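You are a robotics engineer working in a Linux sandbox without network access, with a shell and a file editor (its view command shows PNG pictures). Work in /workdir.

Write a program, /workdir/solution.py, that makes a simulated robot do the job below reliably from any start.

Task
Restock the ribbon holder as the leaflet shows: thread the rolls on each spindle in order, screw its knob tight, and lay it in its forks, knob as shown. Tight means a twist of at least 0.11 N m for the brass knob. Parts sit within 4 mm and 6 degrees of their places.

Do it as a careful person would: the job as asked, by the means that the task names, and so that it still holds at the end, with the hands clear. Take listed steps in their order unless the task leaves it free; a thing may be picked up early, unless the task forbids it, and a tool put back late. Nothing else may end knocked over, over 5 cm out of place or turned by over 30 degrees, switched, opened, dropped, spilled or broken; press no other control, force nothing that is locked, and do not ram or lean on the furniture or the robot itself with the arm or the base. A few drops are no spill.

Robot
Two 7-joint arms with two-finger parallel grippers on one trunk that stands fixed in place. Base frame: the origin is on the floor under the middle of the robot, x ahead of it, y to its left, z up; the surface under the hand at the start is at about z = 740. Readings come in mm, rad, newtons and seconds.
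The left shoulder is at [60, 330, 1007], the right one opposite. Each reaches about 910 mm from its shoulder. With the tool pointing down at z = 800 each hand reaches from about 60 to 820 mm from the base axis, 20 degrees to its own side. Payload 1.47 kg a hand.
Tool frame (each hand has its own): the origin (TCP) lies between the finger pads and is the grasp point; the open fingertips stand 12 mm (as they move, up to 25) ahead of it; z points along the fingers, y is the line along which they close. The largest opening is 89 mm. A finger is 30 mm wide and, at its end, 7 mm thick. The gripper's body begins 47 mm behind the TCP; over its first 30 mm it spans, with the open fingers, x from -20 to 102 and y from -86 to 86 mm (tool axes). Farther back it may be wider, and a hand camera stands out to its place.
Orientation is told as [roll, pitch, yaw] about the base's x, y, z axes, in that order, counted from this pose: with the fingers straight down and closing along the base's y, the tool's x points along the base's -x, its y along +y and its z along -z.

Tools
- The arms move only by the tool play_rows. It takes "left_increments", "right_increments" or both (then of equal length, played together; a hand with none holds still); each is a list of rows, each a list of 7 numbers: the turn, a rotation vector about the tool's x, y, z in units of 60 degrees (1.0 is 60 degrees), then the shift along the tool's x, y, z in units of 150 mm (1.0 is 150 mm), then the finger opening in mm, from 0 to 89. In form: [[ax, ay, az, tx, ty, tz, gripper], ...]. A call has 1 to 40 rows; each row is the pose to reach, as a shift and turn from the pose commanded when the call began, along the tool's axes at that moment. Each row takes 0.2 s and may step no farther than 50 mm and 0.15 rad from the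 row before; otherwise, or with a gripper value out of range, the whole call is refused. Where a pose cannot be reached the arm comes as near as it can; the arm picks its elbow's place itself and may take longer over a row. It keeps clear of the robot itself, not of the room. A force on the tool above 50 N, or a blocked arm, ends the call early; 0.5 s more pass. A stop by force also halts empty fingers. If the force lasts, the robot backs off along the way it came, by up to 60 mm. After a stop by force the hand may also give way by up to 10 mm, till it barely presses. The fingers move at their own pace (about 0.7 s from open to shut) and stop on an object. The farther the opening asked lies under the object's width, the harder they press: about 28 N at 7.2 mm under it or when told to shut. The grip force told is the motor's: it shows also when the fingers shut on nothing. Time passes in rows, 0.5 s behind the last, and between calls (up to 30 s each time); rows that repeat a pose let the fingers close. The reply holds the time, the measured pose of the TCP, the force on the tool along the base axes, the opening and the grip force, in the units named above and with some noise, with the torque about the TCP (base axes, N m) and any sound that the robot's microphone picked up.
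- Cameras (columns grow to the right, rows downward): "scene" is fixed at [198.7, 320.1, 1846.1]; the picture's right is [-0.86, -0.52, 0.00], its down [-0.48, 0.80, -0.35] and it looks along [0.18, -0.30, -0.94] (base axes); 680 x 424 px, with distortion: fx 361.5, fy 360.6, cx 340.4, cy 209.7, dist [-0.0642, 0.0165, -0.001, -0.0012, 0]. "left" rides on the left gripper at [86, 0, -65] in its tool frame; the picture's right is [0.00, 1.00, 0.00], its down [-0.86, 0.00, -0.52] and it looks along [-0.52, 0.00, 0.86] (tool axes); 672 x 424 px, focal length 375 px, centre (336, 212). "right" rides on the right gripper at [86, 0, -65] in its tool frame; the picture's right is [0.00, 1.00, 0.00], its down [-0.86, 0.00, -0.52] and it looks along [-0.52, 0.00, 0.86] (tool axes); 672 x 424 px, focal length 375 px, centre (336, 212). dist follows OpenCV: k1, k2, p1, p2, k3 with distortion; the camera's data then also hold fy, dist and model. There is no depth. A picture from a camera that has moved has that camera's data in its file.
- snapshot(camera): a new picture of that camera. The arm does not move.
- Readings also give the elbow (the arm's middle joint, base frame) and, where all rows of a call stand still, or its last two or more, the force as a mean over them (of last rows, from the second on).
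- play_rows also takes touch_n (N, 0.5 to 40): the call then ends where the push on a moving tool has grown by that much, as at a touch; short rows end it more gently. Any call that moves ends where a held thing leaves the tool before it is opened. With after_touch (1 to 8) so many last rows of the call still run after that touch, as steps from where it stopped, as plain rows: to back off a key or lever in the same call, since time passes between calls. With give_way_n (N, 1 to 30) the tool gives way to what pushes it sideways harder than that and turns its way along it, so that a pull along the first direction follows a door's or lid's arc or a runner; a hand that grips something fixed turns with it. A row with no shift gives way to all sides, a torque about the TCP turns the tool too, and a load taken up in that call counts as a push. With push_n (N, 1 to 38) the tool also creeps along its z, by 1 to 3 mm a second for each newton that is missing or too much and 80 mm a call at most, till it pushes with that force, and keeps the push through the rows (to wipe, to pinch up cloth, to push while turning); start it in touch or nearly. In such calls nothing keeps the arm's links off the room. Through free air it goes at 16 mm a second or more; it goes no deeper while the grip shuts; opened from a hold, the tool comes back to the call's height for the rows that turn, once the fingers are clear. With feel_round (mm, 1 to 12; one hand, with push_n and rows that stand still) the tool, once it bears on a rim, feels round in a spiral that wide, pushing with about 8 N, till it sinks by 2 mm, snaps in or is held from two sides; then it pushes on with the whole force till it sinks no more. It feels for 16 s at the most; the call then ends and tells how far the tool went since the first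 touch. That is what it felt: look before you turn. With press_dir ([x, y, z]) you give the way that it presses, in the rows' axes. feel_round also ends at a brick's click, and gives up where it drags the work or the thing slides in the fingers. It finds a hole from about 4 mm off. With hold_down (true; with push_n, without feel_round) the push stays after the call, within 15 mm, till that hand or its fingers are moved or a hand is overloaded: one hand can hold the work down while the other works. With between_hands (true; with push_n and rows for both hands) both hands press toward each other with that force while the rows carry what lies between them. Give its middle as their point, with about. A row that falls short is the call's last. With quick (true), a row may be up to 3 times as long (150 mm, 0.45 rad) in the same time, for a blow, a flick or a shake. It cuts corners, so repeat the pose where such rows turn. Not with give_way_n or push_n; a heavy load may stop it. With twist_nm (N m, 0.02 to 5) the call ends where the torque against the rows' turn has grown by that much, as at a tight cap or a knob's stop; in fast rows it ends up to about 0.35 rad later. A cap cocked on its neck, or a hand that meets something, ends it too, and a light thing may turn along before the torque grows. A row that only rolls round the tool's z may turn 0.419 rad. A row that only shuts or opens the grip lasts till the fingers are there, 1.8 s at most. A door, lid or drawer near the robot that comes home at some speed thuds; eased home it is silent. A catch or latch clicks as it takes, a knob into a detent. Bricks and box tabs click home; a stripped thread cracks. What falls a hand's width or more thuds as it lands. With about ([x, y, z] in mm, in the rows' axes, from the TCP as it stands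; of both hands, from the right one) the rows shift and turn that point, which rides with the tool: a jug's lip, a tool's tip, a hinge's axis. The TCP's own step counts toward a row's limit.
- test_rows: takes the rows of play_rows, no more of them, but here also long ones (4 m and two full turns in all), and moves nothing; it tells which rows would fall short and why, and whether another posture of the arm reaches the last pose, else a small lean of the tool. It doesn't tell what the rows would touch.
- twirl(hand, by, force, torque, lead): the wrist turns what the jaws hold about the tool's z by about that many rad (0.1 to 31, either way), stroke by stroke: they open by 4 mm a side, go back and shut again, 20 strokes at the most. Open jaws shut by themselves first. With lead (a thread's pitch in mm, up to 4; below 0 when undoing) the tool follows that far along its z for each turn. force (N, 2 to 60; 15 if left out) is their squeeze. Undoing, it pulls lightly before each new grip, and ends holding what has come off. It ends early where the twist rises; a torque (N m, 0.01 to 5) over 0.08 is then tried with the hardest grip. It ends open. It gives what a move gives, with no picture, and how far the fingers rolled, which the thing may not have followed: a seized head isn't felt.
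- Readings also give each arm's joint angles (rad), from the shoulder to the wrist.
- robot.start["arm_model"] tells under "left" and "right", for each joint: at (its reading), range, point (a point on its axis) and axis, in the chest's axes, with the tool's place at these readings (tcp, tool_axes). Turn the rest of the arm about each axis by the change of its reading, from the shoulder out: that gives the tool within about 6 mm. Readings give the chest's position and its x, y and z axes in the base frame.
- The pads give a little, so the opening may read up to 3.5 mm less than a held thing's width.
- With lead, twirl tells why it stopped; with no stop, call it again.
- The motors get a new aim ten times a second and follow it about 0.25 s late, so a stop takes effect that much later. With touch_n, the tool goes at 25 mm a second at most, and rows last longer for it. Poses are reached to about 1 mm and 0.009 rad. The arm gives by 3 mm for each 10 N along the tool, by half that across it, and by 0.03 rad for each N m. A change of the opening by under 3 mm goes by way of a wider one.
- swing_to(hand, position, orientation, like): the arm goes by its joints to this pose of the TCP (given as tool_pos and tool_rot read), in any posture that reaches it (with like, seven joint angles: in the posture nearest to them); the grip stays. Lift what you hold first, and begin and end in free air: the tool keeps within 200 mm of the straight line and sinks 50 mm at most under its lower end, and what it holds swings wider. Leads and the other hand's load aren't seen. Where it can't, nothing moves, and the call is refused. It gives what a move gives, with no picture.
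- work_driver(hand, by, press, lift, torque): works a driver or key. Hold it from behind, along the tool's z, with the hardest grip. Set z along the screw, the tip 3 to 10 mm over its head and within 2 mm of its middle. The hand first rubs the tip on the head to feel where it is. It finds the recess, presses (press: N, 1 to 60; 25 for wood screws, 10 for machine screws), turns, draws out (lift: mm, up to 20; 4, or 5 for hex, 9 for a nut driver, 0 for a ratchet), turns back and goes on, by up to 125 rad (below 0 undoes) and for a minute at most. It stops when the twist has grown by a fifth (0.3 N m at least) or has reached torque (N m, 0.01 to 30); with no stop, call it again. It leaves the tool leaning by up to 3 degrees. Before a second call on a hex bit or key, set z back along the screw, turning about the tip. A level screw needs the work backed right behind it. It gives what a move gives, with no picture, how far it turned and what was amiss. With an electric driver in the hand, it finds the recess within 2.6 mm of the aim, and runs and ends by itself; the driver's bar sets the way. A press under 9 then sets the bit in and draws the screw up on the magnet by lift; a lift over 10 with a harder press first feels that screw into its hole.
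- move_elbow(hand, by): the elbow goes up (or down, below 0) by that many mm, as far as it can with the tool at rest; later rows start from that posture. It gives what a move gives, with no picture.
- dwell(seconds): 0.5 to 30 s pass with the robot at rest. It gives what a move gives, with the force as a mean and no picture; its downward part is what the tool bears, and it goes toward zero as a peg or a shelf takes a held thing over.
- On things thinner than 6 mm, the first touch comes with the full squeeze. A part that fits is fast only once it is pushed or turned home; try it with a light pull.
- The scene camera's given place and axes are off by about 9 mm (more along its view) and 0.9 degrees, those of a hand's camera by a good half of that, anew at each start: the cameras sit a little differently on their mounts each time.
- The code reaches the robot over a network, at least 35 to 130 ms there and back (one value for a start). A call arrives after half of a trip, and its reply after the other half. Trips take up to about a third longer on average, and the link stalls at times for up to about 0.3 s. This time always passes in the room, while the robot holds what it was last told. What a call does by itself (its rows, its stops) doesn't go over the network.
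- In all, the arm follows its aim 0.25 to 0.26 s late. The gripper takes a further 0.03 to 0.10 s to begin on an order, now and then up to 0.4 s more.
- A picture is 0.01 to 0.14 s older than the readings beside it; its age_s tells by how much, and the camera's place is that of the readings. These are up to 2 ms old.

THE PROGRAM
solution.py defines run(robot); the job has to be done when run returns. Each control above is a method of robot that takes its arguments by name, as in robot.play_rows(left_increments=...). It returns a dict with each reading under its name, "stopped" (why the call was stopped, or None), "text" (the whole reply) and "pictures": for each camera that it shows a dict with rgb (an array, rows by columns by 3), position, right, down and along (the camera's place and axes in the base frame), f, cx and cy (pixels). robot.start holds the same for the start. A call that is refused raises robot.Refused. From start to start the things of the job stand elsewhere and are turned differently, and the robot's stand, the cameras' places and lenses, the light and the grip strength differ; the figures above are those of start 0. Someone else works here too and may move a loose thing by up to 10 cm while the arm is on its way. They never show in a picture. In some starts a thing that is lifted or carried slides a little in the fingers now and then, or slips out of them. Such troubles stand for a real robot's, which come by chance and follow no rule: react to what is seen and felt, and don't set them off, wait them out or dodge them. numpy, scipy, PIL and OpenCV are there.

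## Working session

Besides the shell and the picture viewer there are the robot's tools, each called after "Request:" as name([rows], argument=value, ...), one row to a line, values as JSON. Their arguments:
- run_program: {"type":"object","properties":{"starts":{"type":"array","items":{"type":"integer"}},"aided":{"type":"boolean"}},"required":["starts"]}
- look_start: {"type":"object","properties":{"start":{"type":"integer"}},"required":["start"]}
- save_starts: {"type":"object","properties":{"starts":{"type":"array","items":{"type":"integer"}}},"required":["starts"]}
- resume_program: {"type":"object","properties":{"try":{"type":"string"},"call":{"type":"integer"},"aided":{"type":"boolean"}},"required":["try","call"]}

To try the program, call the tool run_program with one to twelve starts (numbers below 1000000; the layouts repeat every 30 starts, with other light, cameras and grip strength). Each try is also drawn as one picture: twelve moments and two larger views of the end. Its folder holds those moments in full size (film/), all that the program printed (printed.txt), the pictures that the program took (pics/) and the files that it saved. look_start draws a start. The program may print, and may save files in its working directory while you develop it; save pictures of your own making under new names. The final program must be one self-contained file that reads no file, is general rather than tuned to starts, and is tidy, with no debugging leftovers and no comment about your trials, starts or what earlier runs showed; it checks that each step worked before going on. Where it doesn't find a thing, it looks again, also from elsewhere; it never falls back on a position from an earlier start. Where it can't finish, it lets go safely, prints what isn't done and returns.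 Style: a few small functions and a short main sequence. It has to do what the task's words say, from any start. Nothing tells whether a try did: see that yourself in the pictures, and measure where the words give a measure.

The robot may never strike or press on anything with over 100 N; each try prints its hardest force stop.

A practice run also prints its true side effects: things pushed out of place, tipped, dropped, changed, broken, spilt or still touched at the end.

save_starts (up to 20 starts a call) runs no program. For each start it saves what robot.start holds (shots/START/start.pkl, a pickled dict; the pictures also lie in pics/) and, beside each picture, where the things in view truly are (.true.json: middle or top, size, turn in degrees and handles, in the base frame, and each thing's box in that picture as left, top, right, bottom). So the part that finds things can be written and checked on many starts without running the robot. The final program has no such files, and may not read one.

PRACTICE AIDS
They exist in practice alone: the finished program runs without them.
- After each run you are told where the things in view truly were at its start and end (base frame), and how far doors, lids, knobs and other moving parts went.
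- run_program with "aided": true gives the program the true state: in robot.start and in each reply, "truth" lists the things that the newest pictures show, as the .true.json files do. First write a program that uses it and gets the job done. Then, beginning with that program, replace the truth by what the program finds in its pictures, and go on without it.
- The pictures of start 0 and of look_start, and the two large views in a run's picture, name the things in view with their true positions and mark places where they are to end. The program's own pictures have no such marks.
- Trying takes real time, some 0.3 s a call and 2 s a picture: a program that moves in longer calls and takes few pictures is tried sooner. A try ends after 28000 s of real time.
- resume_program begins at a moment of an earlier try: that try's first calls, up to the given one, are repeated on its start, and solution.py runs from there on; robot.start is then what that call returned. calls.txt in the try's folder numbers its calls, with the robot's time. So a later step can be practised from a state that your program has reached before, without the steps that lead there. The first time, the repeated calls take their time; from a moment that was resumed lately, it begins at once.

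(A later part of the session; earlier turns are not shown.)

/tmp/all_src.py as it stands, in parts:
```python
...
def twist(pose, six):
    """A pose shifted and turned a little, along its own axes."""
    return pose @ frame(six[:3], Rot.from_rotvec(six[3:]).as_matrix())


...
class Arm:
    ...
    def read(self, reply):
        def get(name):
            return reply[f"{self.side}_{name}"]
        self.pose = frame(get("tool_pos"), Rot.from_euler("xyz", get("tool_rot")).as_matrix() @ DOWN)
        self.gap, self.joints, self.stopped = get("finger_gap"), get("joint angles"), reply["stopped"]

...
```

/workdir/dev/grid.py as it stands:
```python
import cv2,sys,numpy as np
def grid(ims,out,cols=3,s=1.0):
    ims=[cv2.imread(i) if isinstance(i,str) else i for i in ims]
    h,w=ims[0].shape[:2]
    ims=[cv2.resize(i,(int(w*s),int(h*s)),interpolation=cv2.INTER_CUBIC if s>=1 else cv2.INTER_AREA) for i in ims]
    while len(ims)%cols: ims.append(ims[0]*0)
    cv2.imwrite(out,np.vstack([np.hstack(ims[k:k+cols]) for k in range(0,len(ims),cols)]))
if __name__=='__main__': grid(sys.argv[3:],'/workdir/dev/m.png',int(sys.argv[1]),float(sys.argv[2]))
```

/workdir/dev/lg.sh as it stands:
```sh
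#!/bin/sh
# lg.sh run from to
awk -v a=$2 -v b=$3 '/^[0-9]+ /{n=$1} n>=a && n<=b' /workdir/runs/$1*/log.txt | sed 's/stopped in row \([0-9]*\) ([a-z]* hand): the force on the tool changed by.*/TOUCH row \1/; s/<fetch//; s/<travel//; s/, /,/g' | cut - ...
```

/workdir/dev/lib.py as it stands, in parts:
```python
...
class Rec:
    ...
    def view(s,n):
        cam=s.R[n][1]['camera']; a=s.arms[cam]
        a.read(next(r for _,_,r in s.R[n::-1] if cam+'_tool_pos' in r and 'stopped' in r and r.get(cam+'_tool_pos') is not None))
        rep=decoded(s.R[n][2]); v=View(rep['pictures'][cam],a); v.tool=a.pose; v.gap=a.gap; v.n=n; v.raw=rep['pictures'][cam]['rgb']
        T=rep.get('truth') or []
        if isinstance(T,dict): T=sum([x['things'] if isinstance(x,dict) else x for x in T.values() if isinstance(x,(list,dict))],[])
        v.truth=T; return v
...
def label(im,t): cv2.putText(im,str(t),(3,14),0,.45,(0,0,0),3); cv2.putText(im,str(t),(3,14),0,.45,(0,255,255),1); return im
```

Request:
run_program(starts=[207,211,212,213,216,218,219,226], aided=true)

```text
start 207: the program ran to its end; ended at 327 s after 149 calls; force stops 0; side effects: none; picture: runs/033_start207/film.png
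truly, at the start (base frame, mm): silver spindle middle [640.0, 247.0, 831.0], turned -52.0 degrees; narrow ribbon roll middle [724.0, 238.0, 750.0], turned -97.0 degrees; narrow ribbon roll middle [515.0, 456.0, 750.0], turned 87.0 degrees; narrow ribbon roll middle [526.0, 182.0, 750.0], turned 80.0 degrees; narrow ribbon roll middle [386.0, 397.0, 750.0], turned -141.0 degrees; narrow ribbon roll middle [646.0, 383.0, 750.0], turned 14.0 degrees; narrow ribbon roll middle [419.0, 160.0, 750.0], turned 111.0 degrees; narrow ribbon roll middle [535.0, 322.0, 750.0], turned -111.0 degrees; silver spindle middle [702.0, -152.0, 831.0], turned 88.0 degrees; wide ribbon roll middle [594.0, -411.0, 754.0], turned -81.0 degrees; wide ribbon roll middle [352.0, -94.0, 754.0], turned 165.0 degrees; wide ribbon roll middle [623.0, -249.0, 754.0], turned -24.0 degrees; wide ribbon roll middle [435.0, -408.0, 754.0], turned 100.0 degrees; wide ribbon roll middle [477.0, -199.0, 754.0], turned 90.0 degrees; brass knob middle [347.0, 119.0, 756.0], turned 157.0 degrees; brass knob middle [483.0, -305.0, 756.0], turned 74.0 degrees
truly, at the end (base frame, mm): silver spindle middle [576.0, 52.0, 781.0], turned 120.0 degrees; narrow ribbon roll middle [724.0, 238.0, 750.0], turned -97.0 degrees; narrow ribbon roll middle [515.0, 456.0, 750.0], turned 87.0 degrees; narrow ribbon roll middle [526.0, 182.0, 750.0], turned 80.0 degrees; narrow ribbon roll middle [386.0, 397.0, 750.0], turned -141.0 degrees; narrow ribbon roll middle [646.0, 383.0, 750.0], turned 14.0 degrees; narrow ribbon roll middle [419.0, 160.0, 750.0], turned 111.0 degrees; narrow ribbon roll middle [535.0, 322.0, 750.0], turned -111.0 degrees; silver spindle middle [469.0, -35.0, 835.0], turned 150.0 degrees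; wide ribbon roll middle [594.0, -411.0, 754.0], turned -81.0 degrees; wide ribbon roll middle [352.0, -94.0, 754.0], turned 165.0 degrees; wide ribbon roll middle [623.0, -249.0, 754.0], turned -24.0 degrees; wide ribbon roll middle [435.0, -408.0, 754.0], turned 100.0 degrees; wide ribbon roll middle [477.0, -199.0, 754.0], turned 90.0 degrees; brass knob middle [347.0, 119.0, 756.0], turned 157.0 degrees; brass knob middle [483.0, -305.0, 756.0], turned 74.0 degrees
[47 t125] seat_spindle: the spindle slipped out of the fingers
[83 t186] FAILED the spindle is nowhere to be seen
[96 t207] seat_spindle: the spindle slipped out of the fingers
[149 t327] seated
end 149 327.4

start 211: the program ran to its end; ended at 220 s after 104 calls; force stops 0; side effects: none; picture: runs/033_start211/film.png
truly, at the start (base frame, mm): silver spindle middle [528.0, -222.0, 831.0], turned 88.0 degrees; narrow ribbon roll middle [433.0, 311.0, 750.0], turned 118.0 degrees; narrow ribbon roll middle [536.0, 208.0, 750.0], turned -15.0 degrees; narrow ribbon roll middle [682.0, 199.0, 750.0], turned -27.0 degrees; narrow ribbon roll middle [432.0, 195.0, 750.0], turned 91.0 degrees; narrow ribbon roll middle [680.0, 318.0, 750.0], turned 56.0 degrees; narrow ribbon roll middle [406.0, 111.0, 750.0], turned 86.0 degrees; narrow ribbon roll middle [580.0, 304.0, 750.0], turned 176.0 degrees; silver spindle middle [488.0, -149.0, 831.0], turned 20.0 degrees; wide ribbon roll middle [495.0, -328.0, 754.0], turned 42.0 degrees; wide ribbon roll middle [647.0, -174.0, 754.0], turned 62.0 degrees; wide ribbon roll middle [403.0, -221.0, 754.0], turned 132.0 degrees; wide ribbon roll middle [361.0, -41.0, 754.0], turned 3.0 degrees; wide ribbon roll middle [664.0, -333.0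, 754.0], turned -36.0 degrees; brass knob middle [338.0, 166.0, 756.0], turned 48.0 degrees; brass knob middle [422.0, -133.0, 756.0], turned 39.0 degrees
truly, at the end (base frame, mm): silver spindle middle [470.0, -35.0, 835.0], turned 89.0 degrees; narrow ribbon roll middle [433.0, 311.0, 750.0], turned 118.0 degrees; narrow ribbon roll middle [536.0, 208.0, 750.0], turned -15.0 degrees; narrow ribbon roll middle [682.0, 199.0, 750.0], turned -27.0 degrees; narrow ribbon roll middle [432.0, 195.0, 750.0], turned 91.0 degrees; narrow ribbon roll middle [680.0, 318.0, 750.0], turned 56.0 degrees; narrow ribbon roll middle [406.0, 111.0, 750.0], turned 86.0 degrees; narrow ribbon roll middle [580.0, 304.0, 750.0], turned 176.0 degrees; silver spindle middle [384.0, 40.0, 760.0], turned 62.0 degrees; wide ribbon roll middle [495.0, -328.0, 754.0], turned 42.0 degrees; wide ribbon roll middle [647.0, -174.0, 754.0], turned 62.0 degrees; wide ribbon roll middle [403.0, -221.0, 754.0], turned 132.0 degrees; wide ribbon roll middle [361.0, -41.0, 754.0], turned 3.0 degrees; wide ribbon roll middle [664.0, -333.0, 754.0], turned -36.0 degrees; brass knob middle [338.0, 166.0, 756.0], turned 48.0 degrees; brass knob middle [422.0, -133.0, 756.0], turned 39.0 degrees
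[45 t115] seat_spindle: the spindle slipped out of the fingers
[81 t177] FAILED the spindle is nowhere to be seen
[104 t220] seated
end 104 220.4

start 212: the program ran to its end; ended at 270 s after 122 calls; force stops 0; side effects: none; picture: runs/033_start212/film.png
truly, at the start (base frame, mm): silver spindle middle [679.0, 425.0, 831.0], turned 24.0 degrees; narrow ribbon roll middle [577.0, 355.0, 750.0], turned -41.0 degrees; narrow ribbon roll middle [693.0, 513.0, 750.0], turned 121.0 degrees; narrow ribbon roll middle [538.0, 487.0, 750.0], turned 6.0 degrees; narrow ribbon roll middle [433.0, 269.0, 750.0], turned -94.0 degrees; narrow ribbon roll middle [545.0, 585.0, 750.0], turned -58.0 degrees; narrow ribbon roll middle [448.0, 582.0, 750.0], turned -112.0 degrees; narrow ribbon roll middle [411.0, 356.0, 750.0], turned 70.0 degrees; silver spindle middle [420.0, 176.0, 831.0], turned 143.0 degrees; wide ribbon roll middle [485.0, -61.0, 754.0], turned 123.0 degrees; wide ribbon roll middle [569.0, -61.0, 754.0], turned -90.0 degrees; wide ribbon roll middle [677.0, -74.0, 754.0], turned 69.0 degrees; wide ribbon roll middle [547.0, -291.0, 754.0], turned 125.0 degrees; wide ribbon roll middle [441.0, -184.0, 754.0], turned 50.0 degrees; brass knob middle [676.0, 304.0, 756.0], turned 66.0 degrees; brass knob middle [401.0, -50.0, 756.0], turned 155.0 degrees
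truly, at the end (base frame, mm): silver spindle middle [520.0, 65.0, 835.0], turned -90.0 degrees; narrow ribbon roll middle [577.0, 355.0, 750.0], turned -41.0 degrees; narrow ribbon roll middle [693.0, 513.0, 750.0], turned 121.0 degrees; narrow ribbon roll middle [433.0, 269.0, 750.0], turned -94.0 degrees; narrow ribbon roll middle [448.0, 582.0, 750.0], turned -112.0 degrees; narrow ribbon roll middle [411.0, 356.0, 750.0], turned 70.0 degrees; silver spindle middle [520.0, 175.0, 835.0], turned 150.0 degrees; wide ribbon roll middle [485.0, -61.0, 754.0], turned 123.0 degrees; wide ribbon roll middle [569.0, -61.0, 754.0], turned -90.0 degrees; wide ribbon roll middle [677.0, -74.0, 754.0], turned 69.0 degrees; wide ribbon roll middle [547.0, -291.0, 754.0], turned 125.0 degrees; wide ribbon roll middle [441.0, -184.0, 754.0], turned 50.0 degrees; brass knob middle [676.0, 304.0, 756.0], turned 66.0 degrees; brass knob middle [401.0, -50.0, 756.0], turned 155.0 degrees; leaflet middle [851.0, 72.0, 873.0], turned -89.0 degrees
[61 t144] seated
[73 t164] seat_spindle: the spindle slipped out of the fingers
[122 t270] seated
end 122 270.3

start 213: the program ran to its end; ended at 346 s after 156 calls; force stops 0; side effects: none; picture: runs/033_start213/film.png
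truly, at the start (base frame, mm): silver spindle middle [801.0, -91.0, 831.0], turned 124.0 degrees; narrow ribbon roll middle [475.0, 154.0, 750.0], turned -78.0 degrees; narrow ribbon roll middle [492.0, 336.0, 750.0], turned -84.0 degrees; narrow ribbon roll middle [598.0, 321.0, 750.0], turned 102.0 degrees; narrow ribbon roll middle [480.0, 245.0, 750.0], turned -103.0 degrees; narrow ribbon roll middle [701.0, 338.0, 750.0], turned 60.0 degrees; narrow ribbon roll middle [649.0, 224.0, 750.0], turned -75.0 degrees; narrow ribbon roll middle [735.0, 439.0, 750.0], turned -84.0 degrees; silver spindle middle [439.0, -226.0, 831.0], turned -82.0 degrees; wide ribbon roll middle [665.0, -322.0, 754.0], turned -150.0 degrees; wide ribbon roll middle [476.0, -27.0, 754.0], turned 39.0 degrees; wide ribbon roll middle [524.0, -373.0, 754.0], turned -81.0 degrees; wide ribbon roll middle [537.0, -236.0, 754.0], turned 5.0 degrees; wide ribbon roll middle [734.0, -210.0, 754.0], turned 146.0 degrees; brass knob middle [588.0, 480.0, 756.0], turned -16.0 degrees; brass knob middle [577.0, -119.0, 756.0], turned -174.0 degrees
truly, at the end (base frame, mm): silver spindle middle [638.0, -51.0, 756.0], turned 88.0 degrees; narrow ribbon roll middle [475.0, 154.0, 750.0], turned -78.0 degrees; narrow ribbon roll middle [492.0, 336.0, 750.0], turned -84.0 degrees; narrow ribbon roll middle [598.0, 321.0, 750.0], turned 102.0 degrees; narrow ribbon roll middle [480.0, 245.0, 750.0], turned -103.0 degrees; narrow ribbon roll middle [701.0, 338.0, 750.0], turned 60.0 degrees; narrow ribbon roll middle [649.0, 224.0, 750.0], turned -75.0 degrees; narrow ribbon roll middle [735.0, 439.0, 750.0], turned -84.0 degrees; silver spindle middle [570.0, 15.0, 835.0], turned -90.0 degrees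; wide ribbon roll middle [665.0, -322.0, 754.0], turned -150.0 degrees; wide ribbon roll middle [476.0, -27.0, 754.0], turned 39.0 degrees; wide ribbon roll middle [524.0, -373.0, 754.0], turned -81.0 degrees; wide ribbon roll middle [537.0, -236.0, 754.0], turned 5.0 degrees; wide ribbon roll middle [734.0, -210.0, 754.0], turned 146.0 degrees; brass knob middle [588.0, 480.0, 756.0], turned -16.0 degrees; brass knob middle [577.0, -119.0, 756.0], turned -174.0 degrees
[59 t158] seat_spindle: the spindle slipped out of the fingers
[108 t267] FAILED the spindle is nowhere to be seen
[120 t291] seat_spindle: the spindle slipped out of the fingers
[156 t345] seated
end 156 345.4

start 216: the program ran to its end; ended at 278 s after 120 calls; force stops 1, the hardest at 56 N; side effects: none; picture: runs/033_start216/film.png
truly, at the start (base frame, mm): silver spindle middle [671.0, 153.0, 831.0], turned 5.0 degrees; narrow ribbon roll middle [434.0, 354.0, 750.0], turned -143.0 degrees; narrow ribbon roll middle [420.0, 504.0, 750.0], turned 72.0 degrees; narrow ribbon roll middle [523.0, 258.0, 750.0], turned -83.0 degrees; narrow ribbon roll middle [511.0, 523.0, 750.0], turned 20.0 degrees; narrow ribbon roll middle [619.0, 274.0, 750.0], turned -94.0 degrees; narrow ribbon roll middle [304.0, 343.0, 750.0], turned -157.0 degrees; narrow ribbon roll middle [524.0, 372.0, 750.0], turned 60.0 degrees; silver spindle middle [363.0, 4.0, 831.0], turned -35.0 degrees; wide ribbon roll middle [374.0, -263.0, 754.0], turned -127.0 degrees; wide ribbon roll middle [338.0, -101.0, 754.0], turned 60.0 degrees; wide ribbon roll middle [499.0, -242.0, 754.0], turned 22.0 degrees; wide ribbon roll middle [427.0, -124.0, 754.0], turned -94.0 degrees; wide ribbon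 roll middle [528.0, -147.0, 754.0], turned 85.0 degrees; brass knob middle [343.0, 73.0, 756.0], turned 60.0 degrees; brass knob middle [340.0, -184.0, 756.0], turned -7.0 degrees
truly, at the end (base frame, mm): silver spindle middle [420.0, 14.0, 835.0], turned 90.0 degrees; narrow ribbon roll middle [434.0, 354.0, 750.0], turned -143.0 degrees; narrow ribbon roll middle [420.0, 504.0, 750.0], turned 72.0 degrees; narrow ribbon roll middle [523.0, 258.0, 750.0], turned -83.0 degrees; narrow ribbon roll middle [511.0, 523.0, 750.0], turned 20.0 degrees; narrow ribbon roll middle [619.0, 274.0, 750.0], turned -94.0 degrees; narrow ribbon roll middle [304.0, 343.0, 750.0], turned -157.0 degrees; narrow ribbon roll middle [524.0, 372.0, 750.0], turned 60.0 degrees; silver spindle middle [420.0, 125.0, 835.0], turned -30.0 degrees; wide ribbon roll middle [374.0, -263.0, 754.0], turned -127.0 degrees; wide ribbon roll middle [338.0, -101.0, 754.0], turned 60.0 degrees; wide ribbon roll middle [499.0, -242.0, 754.0], turned 22.0 degrees; wide ribbon roll middle [427.0, -124.0, 754.0], turned -94.0 degrees; wide ribbon roll middle [528.0, -147.0, 754.0], turned 85.0 degrees; brass knob middle [343.0, 73.0, 756.0], turned 60.0 degrees; brass knob middle [340.0, -184.0, 756.0], turned -7.0 degrees
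[57 t147] seated
[69 t168] seat_spindle: the spindle slipped out of the fingers
[92 t217] seat_spindle: the left hand did not get where it was sent
[120 t278] seated
end 120 278.0

start 218: the program ran to its end; ended at 270 s after 131 calls; force stops 0; side effects: ribbon rod0 on the floor; picture: runs/033_start218/film.png
truly, at the start (base frame, mm): silver spindle middle [410.0, -220.0, 831.0], turned -143.0 degrees; narrow ribbon roll middle [440.0, 351.0, 750.0], turned 31.0 degrees; narrow ribbon roll middle [643.0, 273.0, 750.0], turned 5.0 degrees; narrow ribbon roll middle [582.0, 478.0, 750.0], turned -17.0 degrees; narrow ribbon roll middle [613.0, 130.0, 750.0], turned -97.0 degrees; narrow ribbon roll middle [699.0, 182.0, 750.0], turned -150.0 degrees; narrow ribbon roll middle [529.0, 303.0, 750.0], turned 73.0 degrees; narrow ribbon roll middle [496.0, 210.0, 750.0], turned 91.0 degrees; silver spindle middle [434.0, -423.0, 831.0], turned 146.0 degrees; wide ribbon roll middle [660.0, -280.0, 754.0], turned -5.0 degrees; wide ribbon roll middle [422.0, 70.0, 754.0], turned 143.0 degrees; wide ribbon roll middle [756.0, -185.0, 754.0], turned -60.0 degrees; wide ribbon roll middle [488.0, -324.0, 754.0], turned -77.0 degrees; wide ribbon roll middle [494.0, -206.0, 754.0], turned -164.0 degrees; brass knob middle [575.0, -47.0, 756.0], turned 157.0 degrees; brass knob middle [440.0, -45.0, 756.0], turned -42.0 degrees
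truly, at the end (base frame, mm): silver spindle middle [400.0, -152.0, 13.0], turned 65.0 degrees; narrow ribbon roll middle [440.0, 351.0, 750.0], turned 31.0 degrees; narrow ribbon roll middle [643.0, 273.0, 750.0], turned 5.0 degrees; narrow ribbon roll middle [582.0, 478.0, 750.0], turned -17.0 degrees; narrow ribbon roll middle [613.0, 130.0, 750.0], turned -97.0 degrees; narrow ribbon roll middle [699.0, 182.0, 750.0], turned -150.0 degrees; narrow ribbon roll middle [529.0, 303.0, 750.0], turned 73.0 degrees; narrow ribbon roll middle [496.0, 210.0, 750.0], turned 91.0 degrees; silver spindle middle [493.0, -325.0, 859.0], turned 154.0 degrees; wide ribbon roll middle [660.0, -280.0, 754.0], turned -5.0 degrees; wide ribbon roll middle [422.0, 70.0, 754.0], turned 143.0 degrees; wide ribbon roll middle [756.0, -185.0, 754.0], turned -60.0 degrees; wide ribbon roll middle [488.0, -324.0, 754.0], turned -78.0 degrees; wide ribbon roll middle [494.0, -206.0, 754.0], turned -164.0 degrees; brass knob middle [575.0, -47.0, 756.0], turned 157.0 degrees; brass knob middle [440.0, -45.0, 756.0], turned -42.0 degrees
[45 t112] seat_spindle: the spindle slipped out of the fingers
[82 t180] FAILED the spindle is nowhere to be seen
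[94 t201] seat_spindle: the spindle slipped out of the fingers
[131 t270] FAILED the spindle is nowhere to be seen
end 131 269.9

start 219: the program ran to its end; ended at 259 s after 106 calls; force stops 0; side effects: none; picture: runs/033_start219/film.png
truly, at the start (base frame, mm): silver spindle middle [459.0, 247.0, 831.0], turned -172.0 degrees; narrow ribbon roll middle [624.0, 558.0, 750.0], turned 152.0 degrees; narrow ribbon roll middle [441.0, 503.0, 750.0], turned -164.0 degrees; narrow ribbon roll middle [435.0, 101.0, 750.0], turned -131.0 degrees; narrow ribbon roll middle [572.0, 277.0, 750.0], turned -122.0 degrees; narrow ribbon roll middle [475.0, 325.0, 750.0], turned -117.0 degrees; narrow ribbon roll middle [472.0, 418.0, 750.0], turned -172.0 degrees; narrow ribbon roll middle [616.0, 382.0, 750.0], turned 42.0 degrees; silver spindle middle [621.0, -278.0, 831.0], turned -130.0 degrees; wide ribbon roll middle [733.0, -211.0, 754.0], turned 63.0 degrees; wide ribbon roll middle [555.0, -41.0, 754.0], turned 53.0 degrees; wide ribbon roll middle [812.0, -78.0, 754.0], turned -7.0 degrees; wide ribbon roll middle [505.0, -151.0, 754.0], turned -22.0 degrees; wide ribbon roll middle [698.0, -83.0, 754.0], turned -104.0 degrees; brass knob middle [413.0, 585.0, 756.0], turned 64.0 degrees; brass knob middle [465.0, -74.0, 756.0], turned -120.0 degrees
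truly, at the end (base frame, mm): silver spindle middle [520.0, 175.0, 835.0], turned -149.0 degrees; narrow ribbon roll middle [624.0, 558.0, 750.0], turned 152.0 degrees; narrow ribbon roll middle [441.0, 503.0, 750.0], turned -164.0 degrees; narrow ribbon roll middle [435.0, 101.0, 750.0], turned -131.0 degrees; narrow ribbon roll middle [572.0, 277.0, 750.0], turned -122.0 degrees; narrow ribbon roll middle [475.0, 325.0, 750.0], turned -117.0 degrees; narrow ribbon roll middle [472.0, 418.0, 750.0], turned -172.0 degrees; narrow ribbon roll middle [616.0, 382.0, 750.0], turned 42.0 degrees; silver spindle middle [520.0, 65.0, 835.0], turned -90.0 degrees; wide ribbon roll middle [733.0, -211.0, 754.0], turned 63.0 degrees; wide ribbon roll middle [555.0, -41.0, 754.0], turned 53.0 degrees; wide ribbon roll middle [812.0, -78.0, 754.0], turned -7.0 degrees; wide ribbon roll middle [505.0, -151.0, 754.0], turned -22.0 degrees; wide ribbon roll middle [698.0, -83.0, 754.0], turned -104.0 degrees; brass knob middle [413.0, 585.0, 756.0], turned 64.0 degrees; brass knob middle [465.0, -74.0, 756.0], turned -120.0 degrees
[55 t138] seated
[68 t166] seat_spindle: the spindle slipped out of the fingers
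[106 t259] seated
end 106 258.9

start 226: the program ran to its end; ended at 282 s after 115 calls; force stops 2, the hardest at 50 N; side effects: ribbon rod1 is still touched; picture: runs/033_start226/film.png
truly, at the start (base frame, mm): silver spindle middle [480.0, -229.0, 831.0], turned -145.0 degrees; narrow ribbon roll middle [555.0, 211.0, 750.0], turned -58.0 degrees; narrow ribbon roll middle [613.0, 317.0, 750.0], turned 76.0 degrees; narrow ribbon roll middle [709.0, 343.0, 750.0], turned -142.0 degrees; narrow ribbon roll middle [429.0, 261.0, 750.0], turned 22.0 degrees; narrow ribbon roll middle [565.0, 448.0, 750.0], turned -114.0 degrees; narrow ribbon roll middle [336.0, 164.0, 750.0], turned -150.0 degrees; narrow ribbon roll middle [448.0, 383.0, 750.0], turned 7.0 degrees; silver spindle middle [407.0, -242.0, 831.0], turned -7.0 degrees; wide ribbon roll middle [429.0, -364.0, 754.0], turned -7.0 degrees; wide ribbon roll middle [376.0, 58.0, 754.0], turned 27.0 degrees; wide ribbon roll middle [573.0, -213.0, 754.0], turned 93.0 degrees; wide ribbon roll middle [399.0, -36.0, 754.0], turned -12.0 degrees; wide ribbon roll middle [538.0, -88.0, 754.0], turned -9.0 degrees; brass knob middle [410.0, 533.0, 756.0], turned 167.0 degrees; brass knob middle [361.0, -116.0, 756.0], turned -98.0 degrees
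truly, at the end (base frame, mm): silver spindle middle [470.0, 124.0, 835.0], turned -90.0 degrees; narrow ribbon roll middle [555.0, 211.0, 750.0], turned -58.0 degrees; narrow ribbon roll middle [613.0, 317.0, 750.0], turned 76.0 degrees; narrow ribbon roll middle [709.0, 343.0, 750.0], turned -142.0 degrees; narrow ribbon roll middle [429.0, 261.0, 750.0], turned 22.0 degrees; narrow ribbon roll middle [565.0, 448.0, 750.0], turned -114.0 degrees; narrow ribbon roll middle [336.0, 164.0, 750.0], turned -150.0 degrees; narrow ribbon roll middle [448.0, 383.0, 750.0], turned 7.0 degrees; silver spindle middle [454.0, -224.0, 1072.0], turned 30.0 degrees; wide ribbon roll middle [429.0, -364.0, 754.0], turned -7.0 degrees; wide ribbon roll middle [376.0, 58.0, 754.0], turned 27.0 degrees; wide ribbon roll middle [573.0, -213.0, 754.0], turned 93.0 degrees; wide ribbon roll middle [399.0, -36.0, 754.0], turned -12.0 degrees; wide ribbon roll middle [538.0, -88.0, 754.0], turned -9.0 degrees; brass knob middle [410.0, 533.0, 756.0], turned 167.0 degrees; brass knob middle [361.0, -116.0, 756.0], turned -98.0 degrees
[48 t134] seat_spindle: the spindle slipped out of the fingers
[85 t218] seated
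[100 t250] seat_spindle: the right hand did not get where it was sent
[103 t257] seat_spindle: the right hand did not get where it was sent
[106 t262] seat_spindle: the right hand did not get where it was sent
[109 t269] seat_spindle: the right hand did not get where it was sent
[112 t276] seat_spindle: the right hand did not get where it was sent
[112 t276] FAILED seat_spindle failed again and again
132, in free_hands
    put_down(cell, arm, goal)
    ~~~~~~~~^^^^^^^^^^^^^^^^^
  File "solution.py", line 1106, in put_down
    travel(cell, arm, shifted(pose, goal.lift * Z))
    ~~~~~~^^^^^^^^^^^^^^^^^^^^^^^^^^^^^^^^^^^^^^^^^
  File "solution.py", line 969, in travel
    steer(cell, arm, goal)
    ~~~~~^^^^^^^^^^^^^^^^^
  File "solution.py", line 978, in steer
    raise Mishap(f"the {arm.side} hand did not get where it was sent")
<run_path>.Mishap: the right hand did not get where it was sent

end 115 281.5
```

```bash
cd /workdir/dev; ./lg.sh 033_start226 84 104 330 | grep -v "^[0-9]* snapshot\|stud_con" | sed 's/<seat_spindle//; s/<_play//'; echo; ./lg.sh 033_start216 85 95 330 | grep -v "^[0-9]* snapshot"| sed 's/<seat_spindle//; s/<_play//'
```

```text
84 t218 l _play<fly<look_from<look_at<look_round<stands_in 7 [398.4,172.9,1016.2] F [0.4,0.6,0.0] gap 88.8 q [0.3,-0.7,0.2,2.7,-0.1,0.7,0.6] ez 1259 
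!!! seated
    plan_fetch spindle right tilt 0 polar [ 356.7   14.2 -122.     0.     0.   -34.2] stretch 307 stopover None
86 t225 l _play<fly<look_from<confirm 25 [228.8,640.4,1100.4] F [0.5,-0.8,0.0] gap 88.8 q [-0.3,-0.5,-0.6,2.0,-0.3,1.6,0.1] ez 1282 
87 t230 r _play<fly<look_from<confirm 22 [417.4,-201.7,983.6] F [0.5,-0.2,-0.5] gap 56.1 q [-0.2,-0.3,0.4,2.3,0.2,1.2,0.6] ez 1298 
89 t232 r _play<fly<look_from<confirm 7 [392.0,-283.9,984.1] F [0.4,0.9,-0.6] gap 56.1 q [-0.2,-0.5,0.3,2.4,0.1,1.2,0.4] ez 1287 
    locate spindle True (array([ 407.8,-243.3, 831.5]),array([0.,0.,1.]))
    best_trace spindle [-0.5  1.1  0.   0.   0.  23.6] 0.66 at [ 407.3 -242.2  740. ]
91 t234 r _play<fly<reach_for<take 5 [406.8,-242.7,971.4] F [-0.1,-0.9,-0.3] gap 56.1 q [-0.2,-0.4,0.4,2.4,0.2,1.1,0.4] ez 1295 
92 t238 r _play<move<reach_for<take 10 [406.8,-241.7,884.2] F [0.1,-0.4,0.3] gap 56.1 q [-0.2,-0.3,0.4,2.6,0.1,0.8,0.4] ez 1300 
93 t240 r _play<grip<take 2 [406.9,-241.7,884.4] F [0.5,-0.3,-1.1] gap 12.9 q [-0.2,-0.3,0.4,2.6,0.1,0.8,0.4] ez 1300 
    trace [-0.3  0.3  0.   0.   0.  -0. ] 0.73 at [ 407. -242.  740.]
95 t241 r _play<move<take 5 [407.7,-241.0,909.4] F [0.2,-0.5,-1.0] gap 12.9 q [-0.1,-0.3,0.4,2.5,0.1,0.9,0.4] ez 1301 
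96 t243 r _play<fly 5 [455.3,-139.3,928.4] F [0.5,-0.9,-1.9] gap 12.9 q [-0.1,-0.1,0.5,2.2,0.0,1.0,0.4] ez 1299 
97 t244 r _play<fly 3 [464.7,-81.5,931.9] F [-0.1,-1.0,0.6] gap 26.4 q [0.0,0.1,0.6,2.1,-0.0,1.0,0.4] ez 1295 
98 t246 r _play<fly 2 [464.9,-81.7,932.9] F [1.4,-1.0,1.9] gap 12.8 q [0.0,0.1,0.6,2.1,-0.1,1.0,0.5] ez 1295 
99 t249 r _play<fly<straighten 15 [445.4,-228.7,1175.6] F [-0.2,-0.3,-0.3] gap 7.4 q [-0.2,-0.2,0.4,1.7,0.1,1.7,-0.1] ez 1305 
100 t250 r swing<straighten 0 [446.0,-226.6,1177.1] F [-1.0,-0.1,-2.1] gap 7.4 q [0.4,-0.2,-0.1,1.6,-0.0,1.7,0.0] ez 1303 
!!! seat_spindle: the right hand did not get where it was sent
101 t253 r _play<fly<put_down<free_hands 10 [461.8,-236.8,937.0] F [-2.4,1.0,39.4] gap 7.7 q [0.3,-0.2,-0.1,2.3,-0.0,0.9,0.1] ez 1306 
102 t256 r _play<fly<straighten<put_down<free_hands 10 [448.9,-224.3,1149.5] F [-0.3,0.1,-0.8] gap 7.0 q [0.3,-0.2,-0.0,1.7,-0.0,1.7,0.0] ez 1306 
103 t257 r swing<straighten<put_down<free_hands 0 [447.0,-226.7,1176.9] F [0.0,0.3,-1.5] gap 7.0 q [0.3,-0.2,-0.0,1.6,-0.0,1.7,0.0] ez 1306 
!!! seat_spindle: the right hand did not get where it was sent
104 t259 r _play<fly<put_down<free_hands 10 [452.0,-236.5,937.3] F [-0.7,-0.5,1.5] gap 7.0 q [0.3,-0.2,-0.0,2.3,-0.0,1.0,0.1] ez 1302 stopped in row 10 (right hand): the force on the tool passed its limit at 50 N (the readings are from after the stop); the commanded pose is now the m stops so far: 1,the hardest at 50 N

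85 t200 l _play<fly<reach_for<take 19 [678.3,178.3,859.8] F [0.3,1.1,-0.6] gap 35.7 q [0.3,0.5,-0.0,1.9,0.2,0.5,1.4] ez 1244 
86 t204 l _play<move<reach_for<take 10 [682.7,178.3,775.9] F [-0.4,0.3,0.1] gap 35.7 q [0.2,0.6,0.0,1.8,0.3,0.3,1.3] ez 1207 
87 t205 l _play<move<settle<take 2 [680.1,178.9,775.8] F [-1.2,-0.5,-0.7] gap 35.7 q [0.2,0.6,-0.0,1.9,0.3,0.3,1.4] ez 1211 
88 t206 l _play<grip<take 2 [680.1,178.9,775.7] F [1.2,-0.4,-0.1] gap 12.7 q [0.2,0.6,-0.0,1.9,0.3,0.3,1.4] ez 1209 
89 t208 l _play<move<take 5 [678.2,178.7,801.7] F [-0.6,0.0,-0.9] gap 12.7 q [0.3,0.6,-0.0,1.9,0.2,0.3,1.4] ez 1224 
90 t210 l _play<fly<put_down 21 [656.7,167.0,824.2] F [1.4,2.1,-2.8] gap 12.7 q [0.5,0.5,-0.2,1.9,0.0,0.4,1.6] ez 1237 stopped in row 5 (left hand): the force on the tool passed its limit at 56 N (the readings are from after the stop); the commanded pose is now the mea stops so far: 1,the hardest at 56 N
91 t216 l _play<fly<straighten<put_down 25 [446.3,224.2,1178.3] F [0.3,-0.2,-1.0] gap 12.7 q [0.5,-0.2,-0.2,1.6,-0.0,1.7,0.0] ez 1303  stops so far: 1,the hardest at 56 N
92 t217 l swing<straighten<put_down 0 [446.5,225.7,1177.1] F [0.7,0.2,-1.2] gap 12.7 q [0.4,-0.2,-0.1,1.6,-0.0,1.7,0.0] ez 1304  stops so far: 1,the hardest at 56 N
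!!! seat_spindle: the left hand did not get where it was sent
93 t224 l _play<fly<put_down<free_hands 30 [390.3,221.8,819.9] F [-1.3,0.4,-1.3] gap 12.7 q [-1.0,-0.9,2.2,2.6,-0.9,1.0,2.8] ez 1165  stops so far: 1,the hardest at 56 N
94 t226 l _play<move<put_down<free_hands 10 [383.3,222.1,795.3] F [-0.1,-0.2,-0.5] gap 12.7 q [-1.0,-1.0,2.3,2.6,-0.9,0.9,2.9] ez 1140 TOUCH row 10
95 t228 l _play<grip<release<put_down<free_hands 2 [383.3,222.2,795.2] F [0.6,-0.1,0.3] gap 53.7 q [-1.0,-1.0,2.3,2.6,-0.9,0.9,2.9] ez 1140  stops so far: 1,the hardest at 56 N
```

```bash
cd /workdir/dev; ./lg.sh 033_start216 69 85 200 | grep "locate\|plan_f"; cat > b9.py <<'E'
from lib import *
r=Rec('033_start216'); a=r.arms['left']; a.read(r.R[89][2]); p0=a.pose
for row in r.R[90][1]['left_increments'][:8]:
    p=twist(p0,np.r_[np.array(row[3:6])*150,np.array(row[:3])*np.radians(60)]); print(p[:3,3],'z',p[:3,2]*10,'x',p[:3,0]*10,'y',p[:3,1]*10)
print(r.R[90][2]['text'][:900])
ims=[label(np.ascontiguousarray(r.view(n).raw[:,:,::-1]),n) for n in r.who if 80<n<86]
for run,ns in (('033_start207',range(48,60)),('033_start211',range(46,58)),('033_start213',range(60,72))):
    q=Rec(run); n=[n for n in ns if n in q.who][2:5]
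    ims+=[label(np.ascontiguousarray(q.view(k).raw[:,:,::-1]),f'{run} {k}') for k in (n[0],n[2])]
montage(ims,'m.png',3,0.75)
E
python3 b9.py
```

```text
    locate spindle True (array([695.1,211. ,753.3]),array([ 0.2, 1. ,-0.1]))
    plan_fetch spindle left tilt 90 polar [ 638.4  -13.7 -231.    -0.1   -0.4   91.5] stretch 483 stopover [-105.   -70.6]
    locate spindle True (array([695.7,210.6,753.3]),array([ 0.2, 1. ,-0.1]))
[678.2 178.7 820.3] z [ 3.2 -1.5 -9.4] x [ 2.4  9.7 -0.7] y [ 9.2 -2.   3.4]
[659.9 157.3 820.3] z [ 3.1 -0.7 -9.5] x [2.6 9.7 0.1] y [ 9.1 -2.5  3.2]
[640.9 137.1 820.3] z [ 3.1  0.1 -9.5] x [2.8 9.5 1. ] y [ 9.1 -3.   2.9]
[621.3 118.1 820.3] z [ 3.2  0.9 -9.4] x [3.  9.3 1.9] y [ 9.  -3.4  2.7]
[601.1 100.4 820.3] z [ 3.3  1.7 -9.3] x [3.2 9.1 2.8] y [ 8.9 -3.9  2.5]
[580.4  84.  820.3] z [ 3.5  2.5 -9. ] x [3.3 8.7 3.6] y [ 8.8 -4.3  2.2]
[559.3  68.9 820.3] z [ 3.7  3.2 -8.7] x [3.4 8.3 4.5] y [ 8.6 -4.6  2. ]
[537.9  55.  820.3] z [ 4.   3.9 -8.3] x [3.5 7.8 5.3] y [ 8.5 -5.   1.7]
t: 209.9
left_tool_pos: [656.7, 167.0, 824.2]
left_tool_rot: [0.299, 0.108, -1.836]
left_force: [1.4, 2.1, -2.8]
left_wrist_torque: [-0.04, 0.04, -0.02]
left_finger_gap: 12.7
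left_finger_force: 28.6
left_joint angles: [0.518, 0.513, -0.248, 1.904, 0.003, 0.443, 1.606]
left_elbow: [226.6, 246.6, 1237.2]
right_tool_pos: [227.7, -638.6, 1104.3]
right_tool_rot: [0.004, -0.003, 2.264]
right_force: [0.1, 0.4, 0.0]
right_wrist_torque: [0.01, 0.02, 0.02]
right_finger_gap: 88.8
right_finger_force: 0.1
right_joint angles: [-0.408, -0.492, -0.49, 2.047, -0.227, 1.541, 0.038]
right_elbow: [-39.7, -312.9, 1288.3]
left joints allow a turn about the tool's z of: [5.236, -2.094]
chest position: [-0.0, -0.3, 1006.8]
chest axes: [[1.0, -0.0001, -0.0001], [0.0001, 1.0, -0.0001], [0.0001, 0.0001, 1.0]]
stops so far: 1, the hardest at 56 N
stopped in row 5 (left hand): the force on the tool passed its limit 
```

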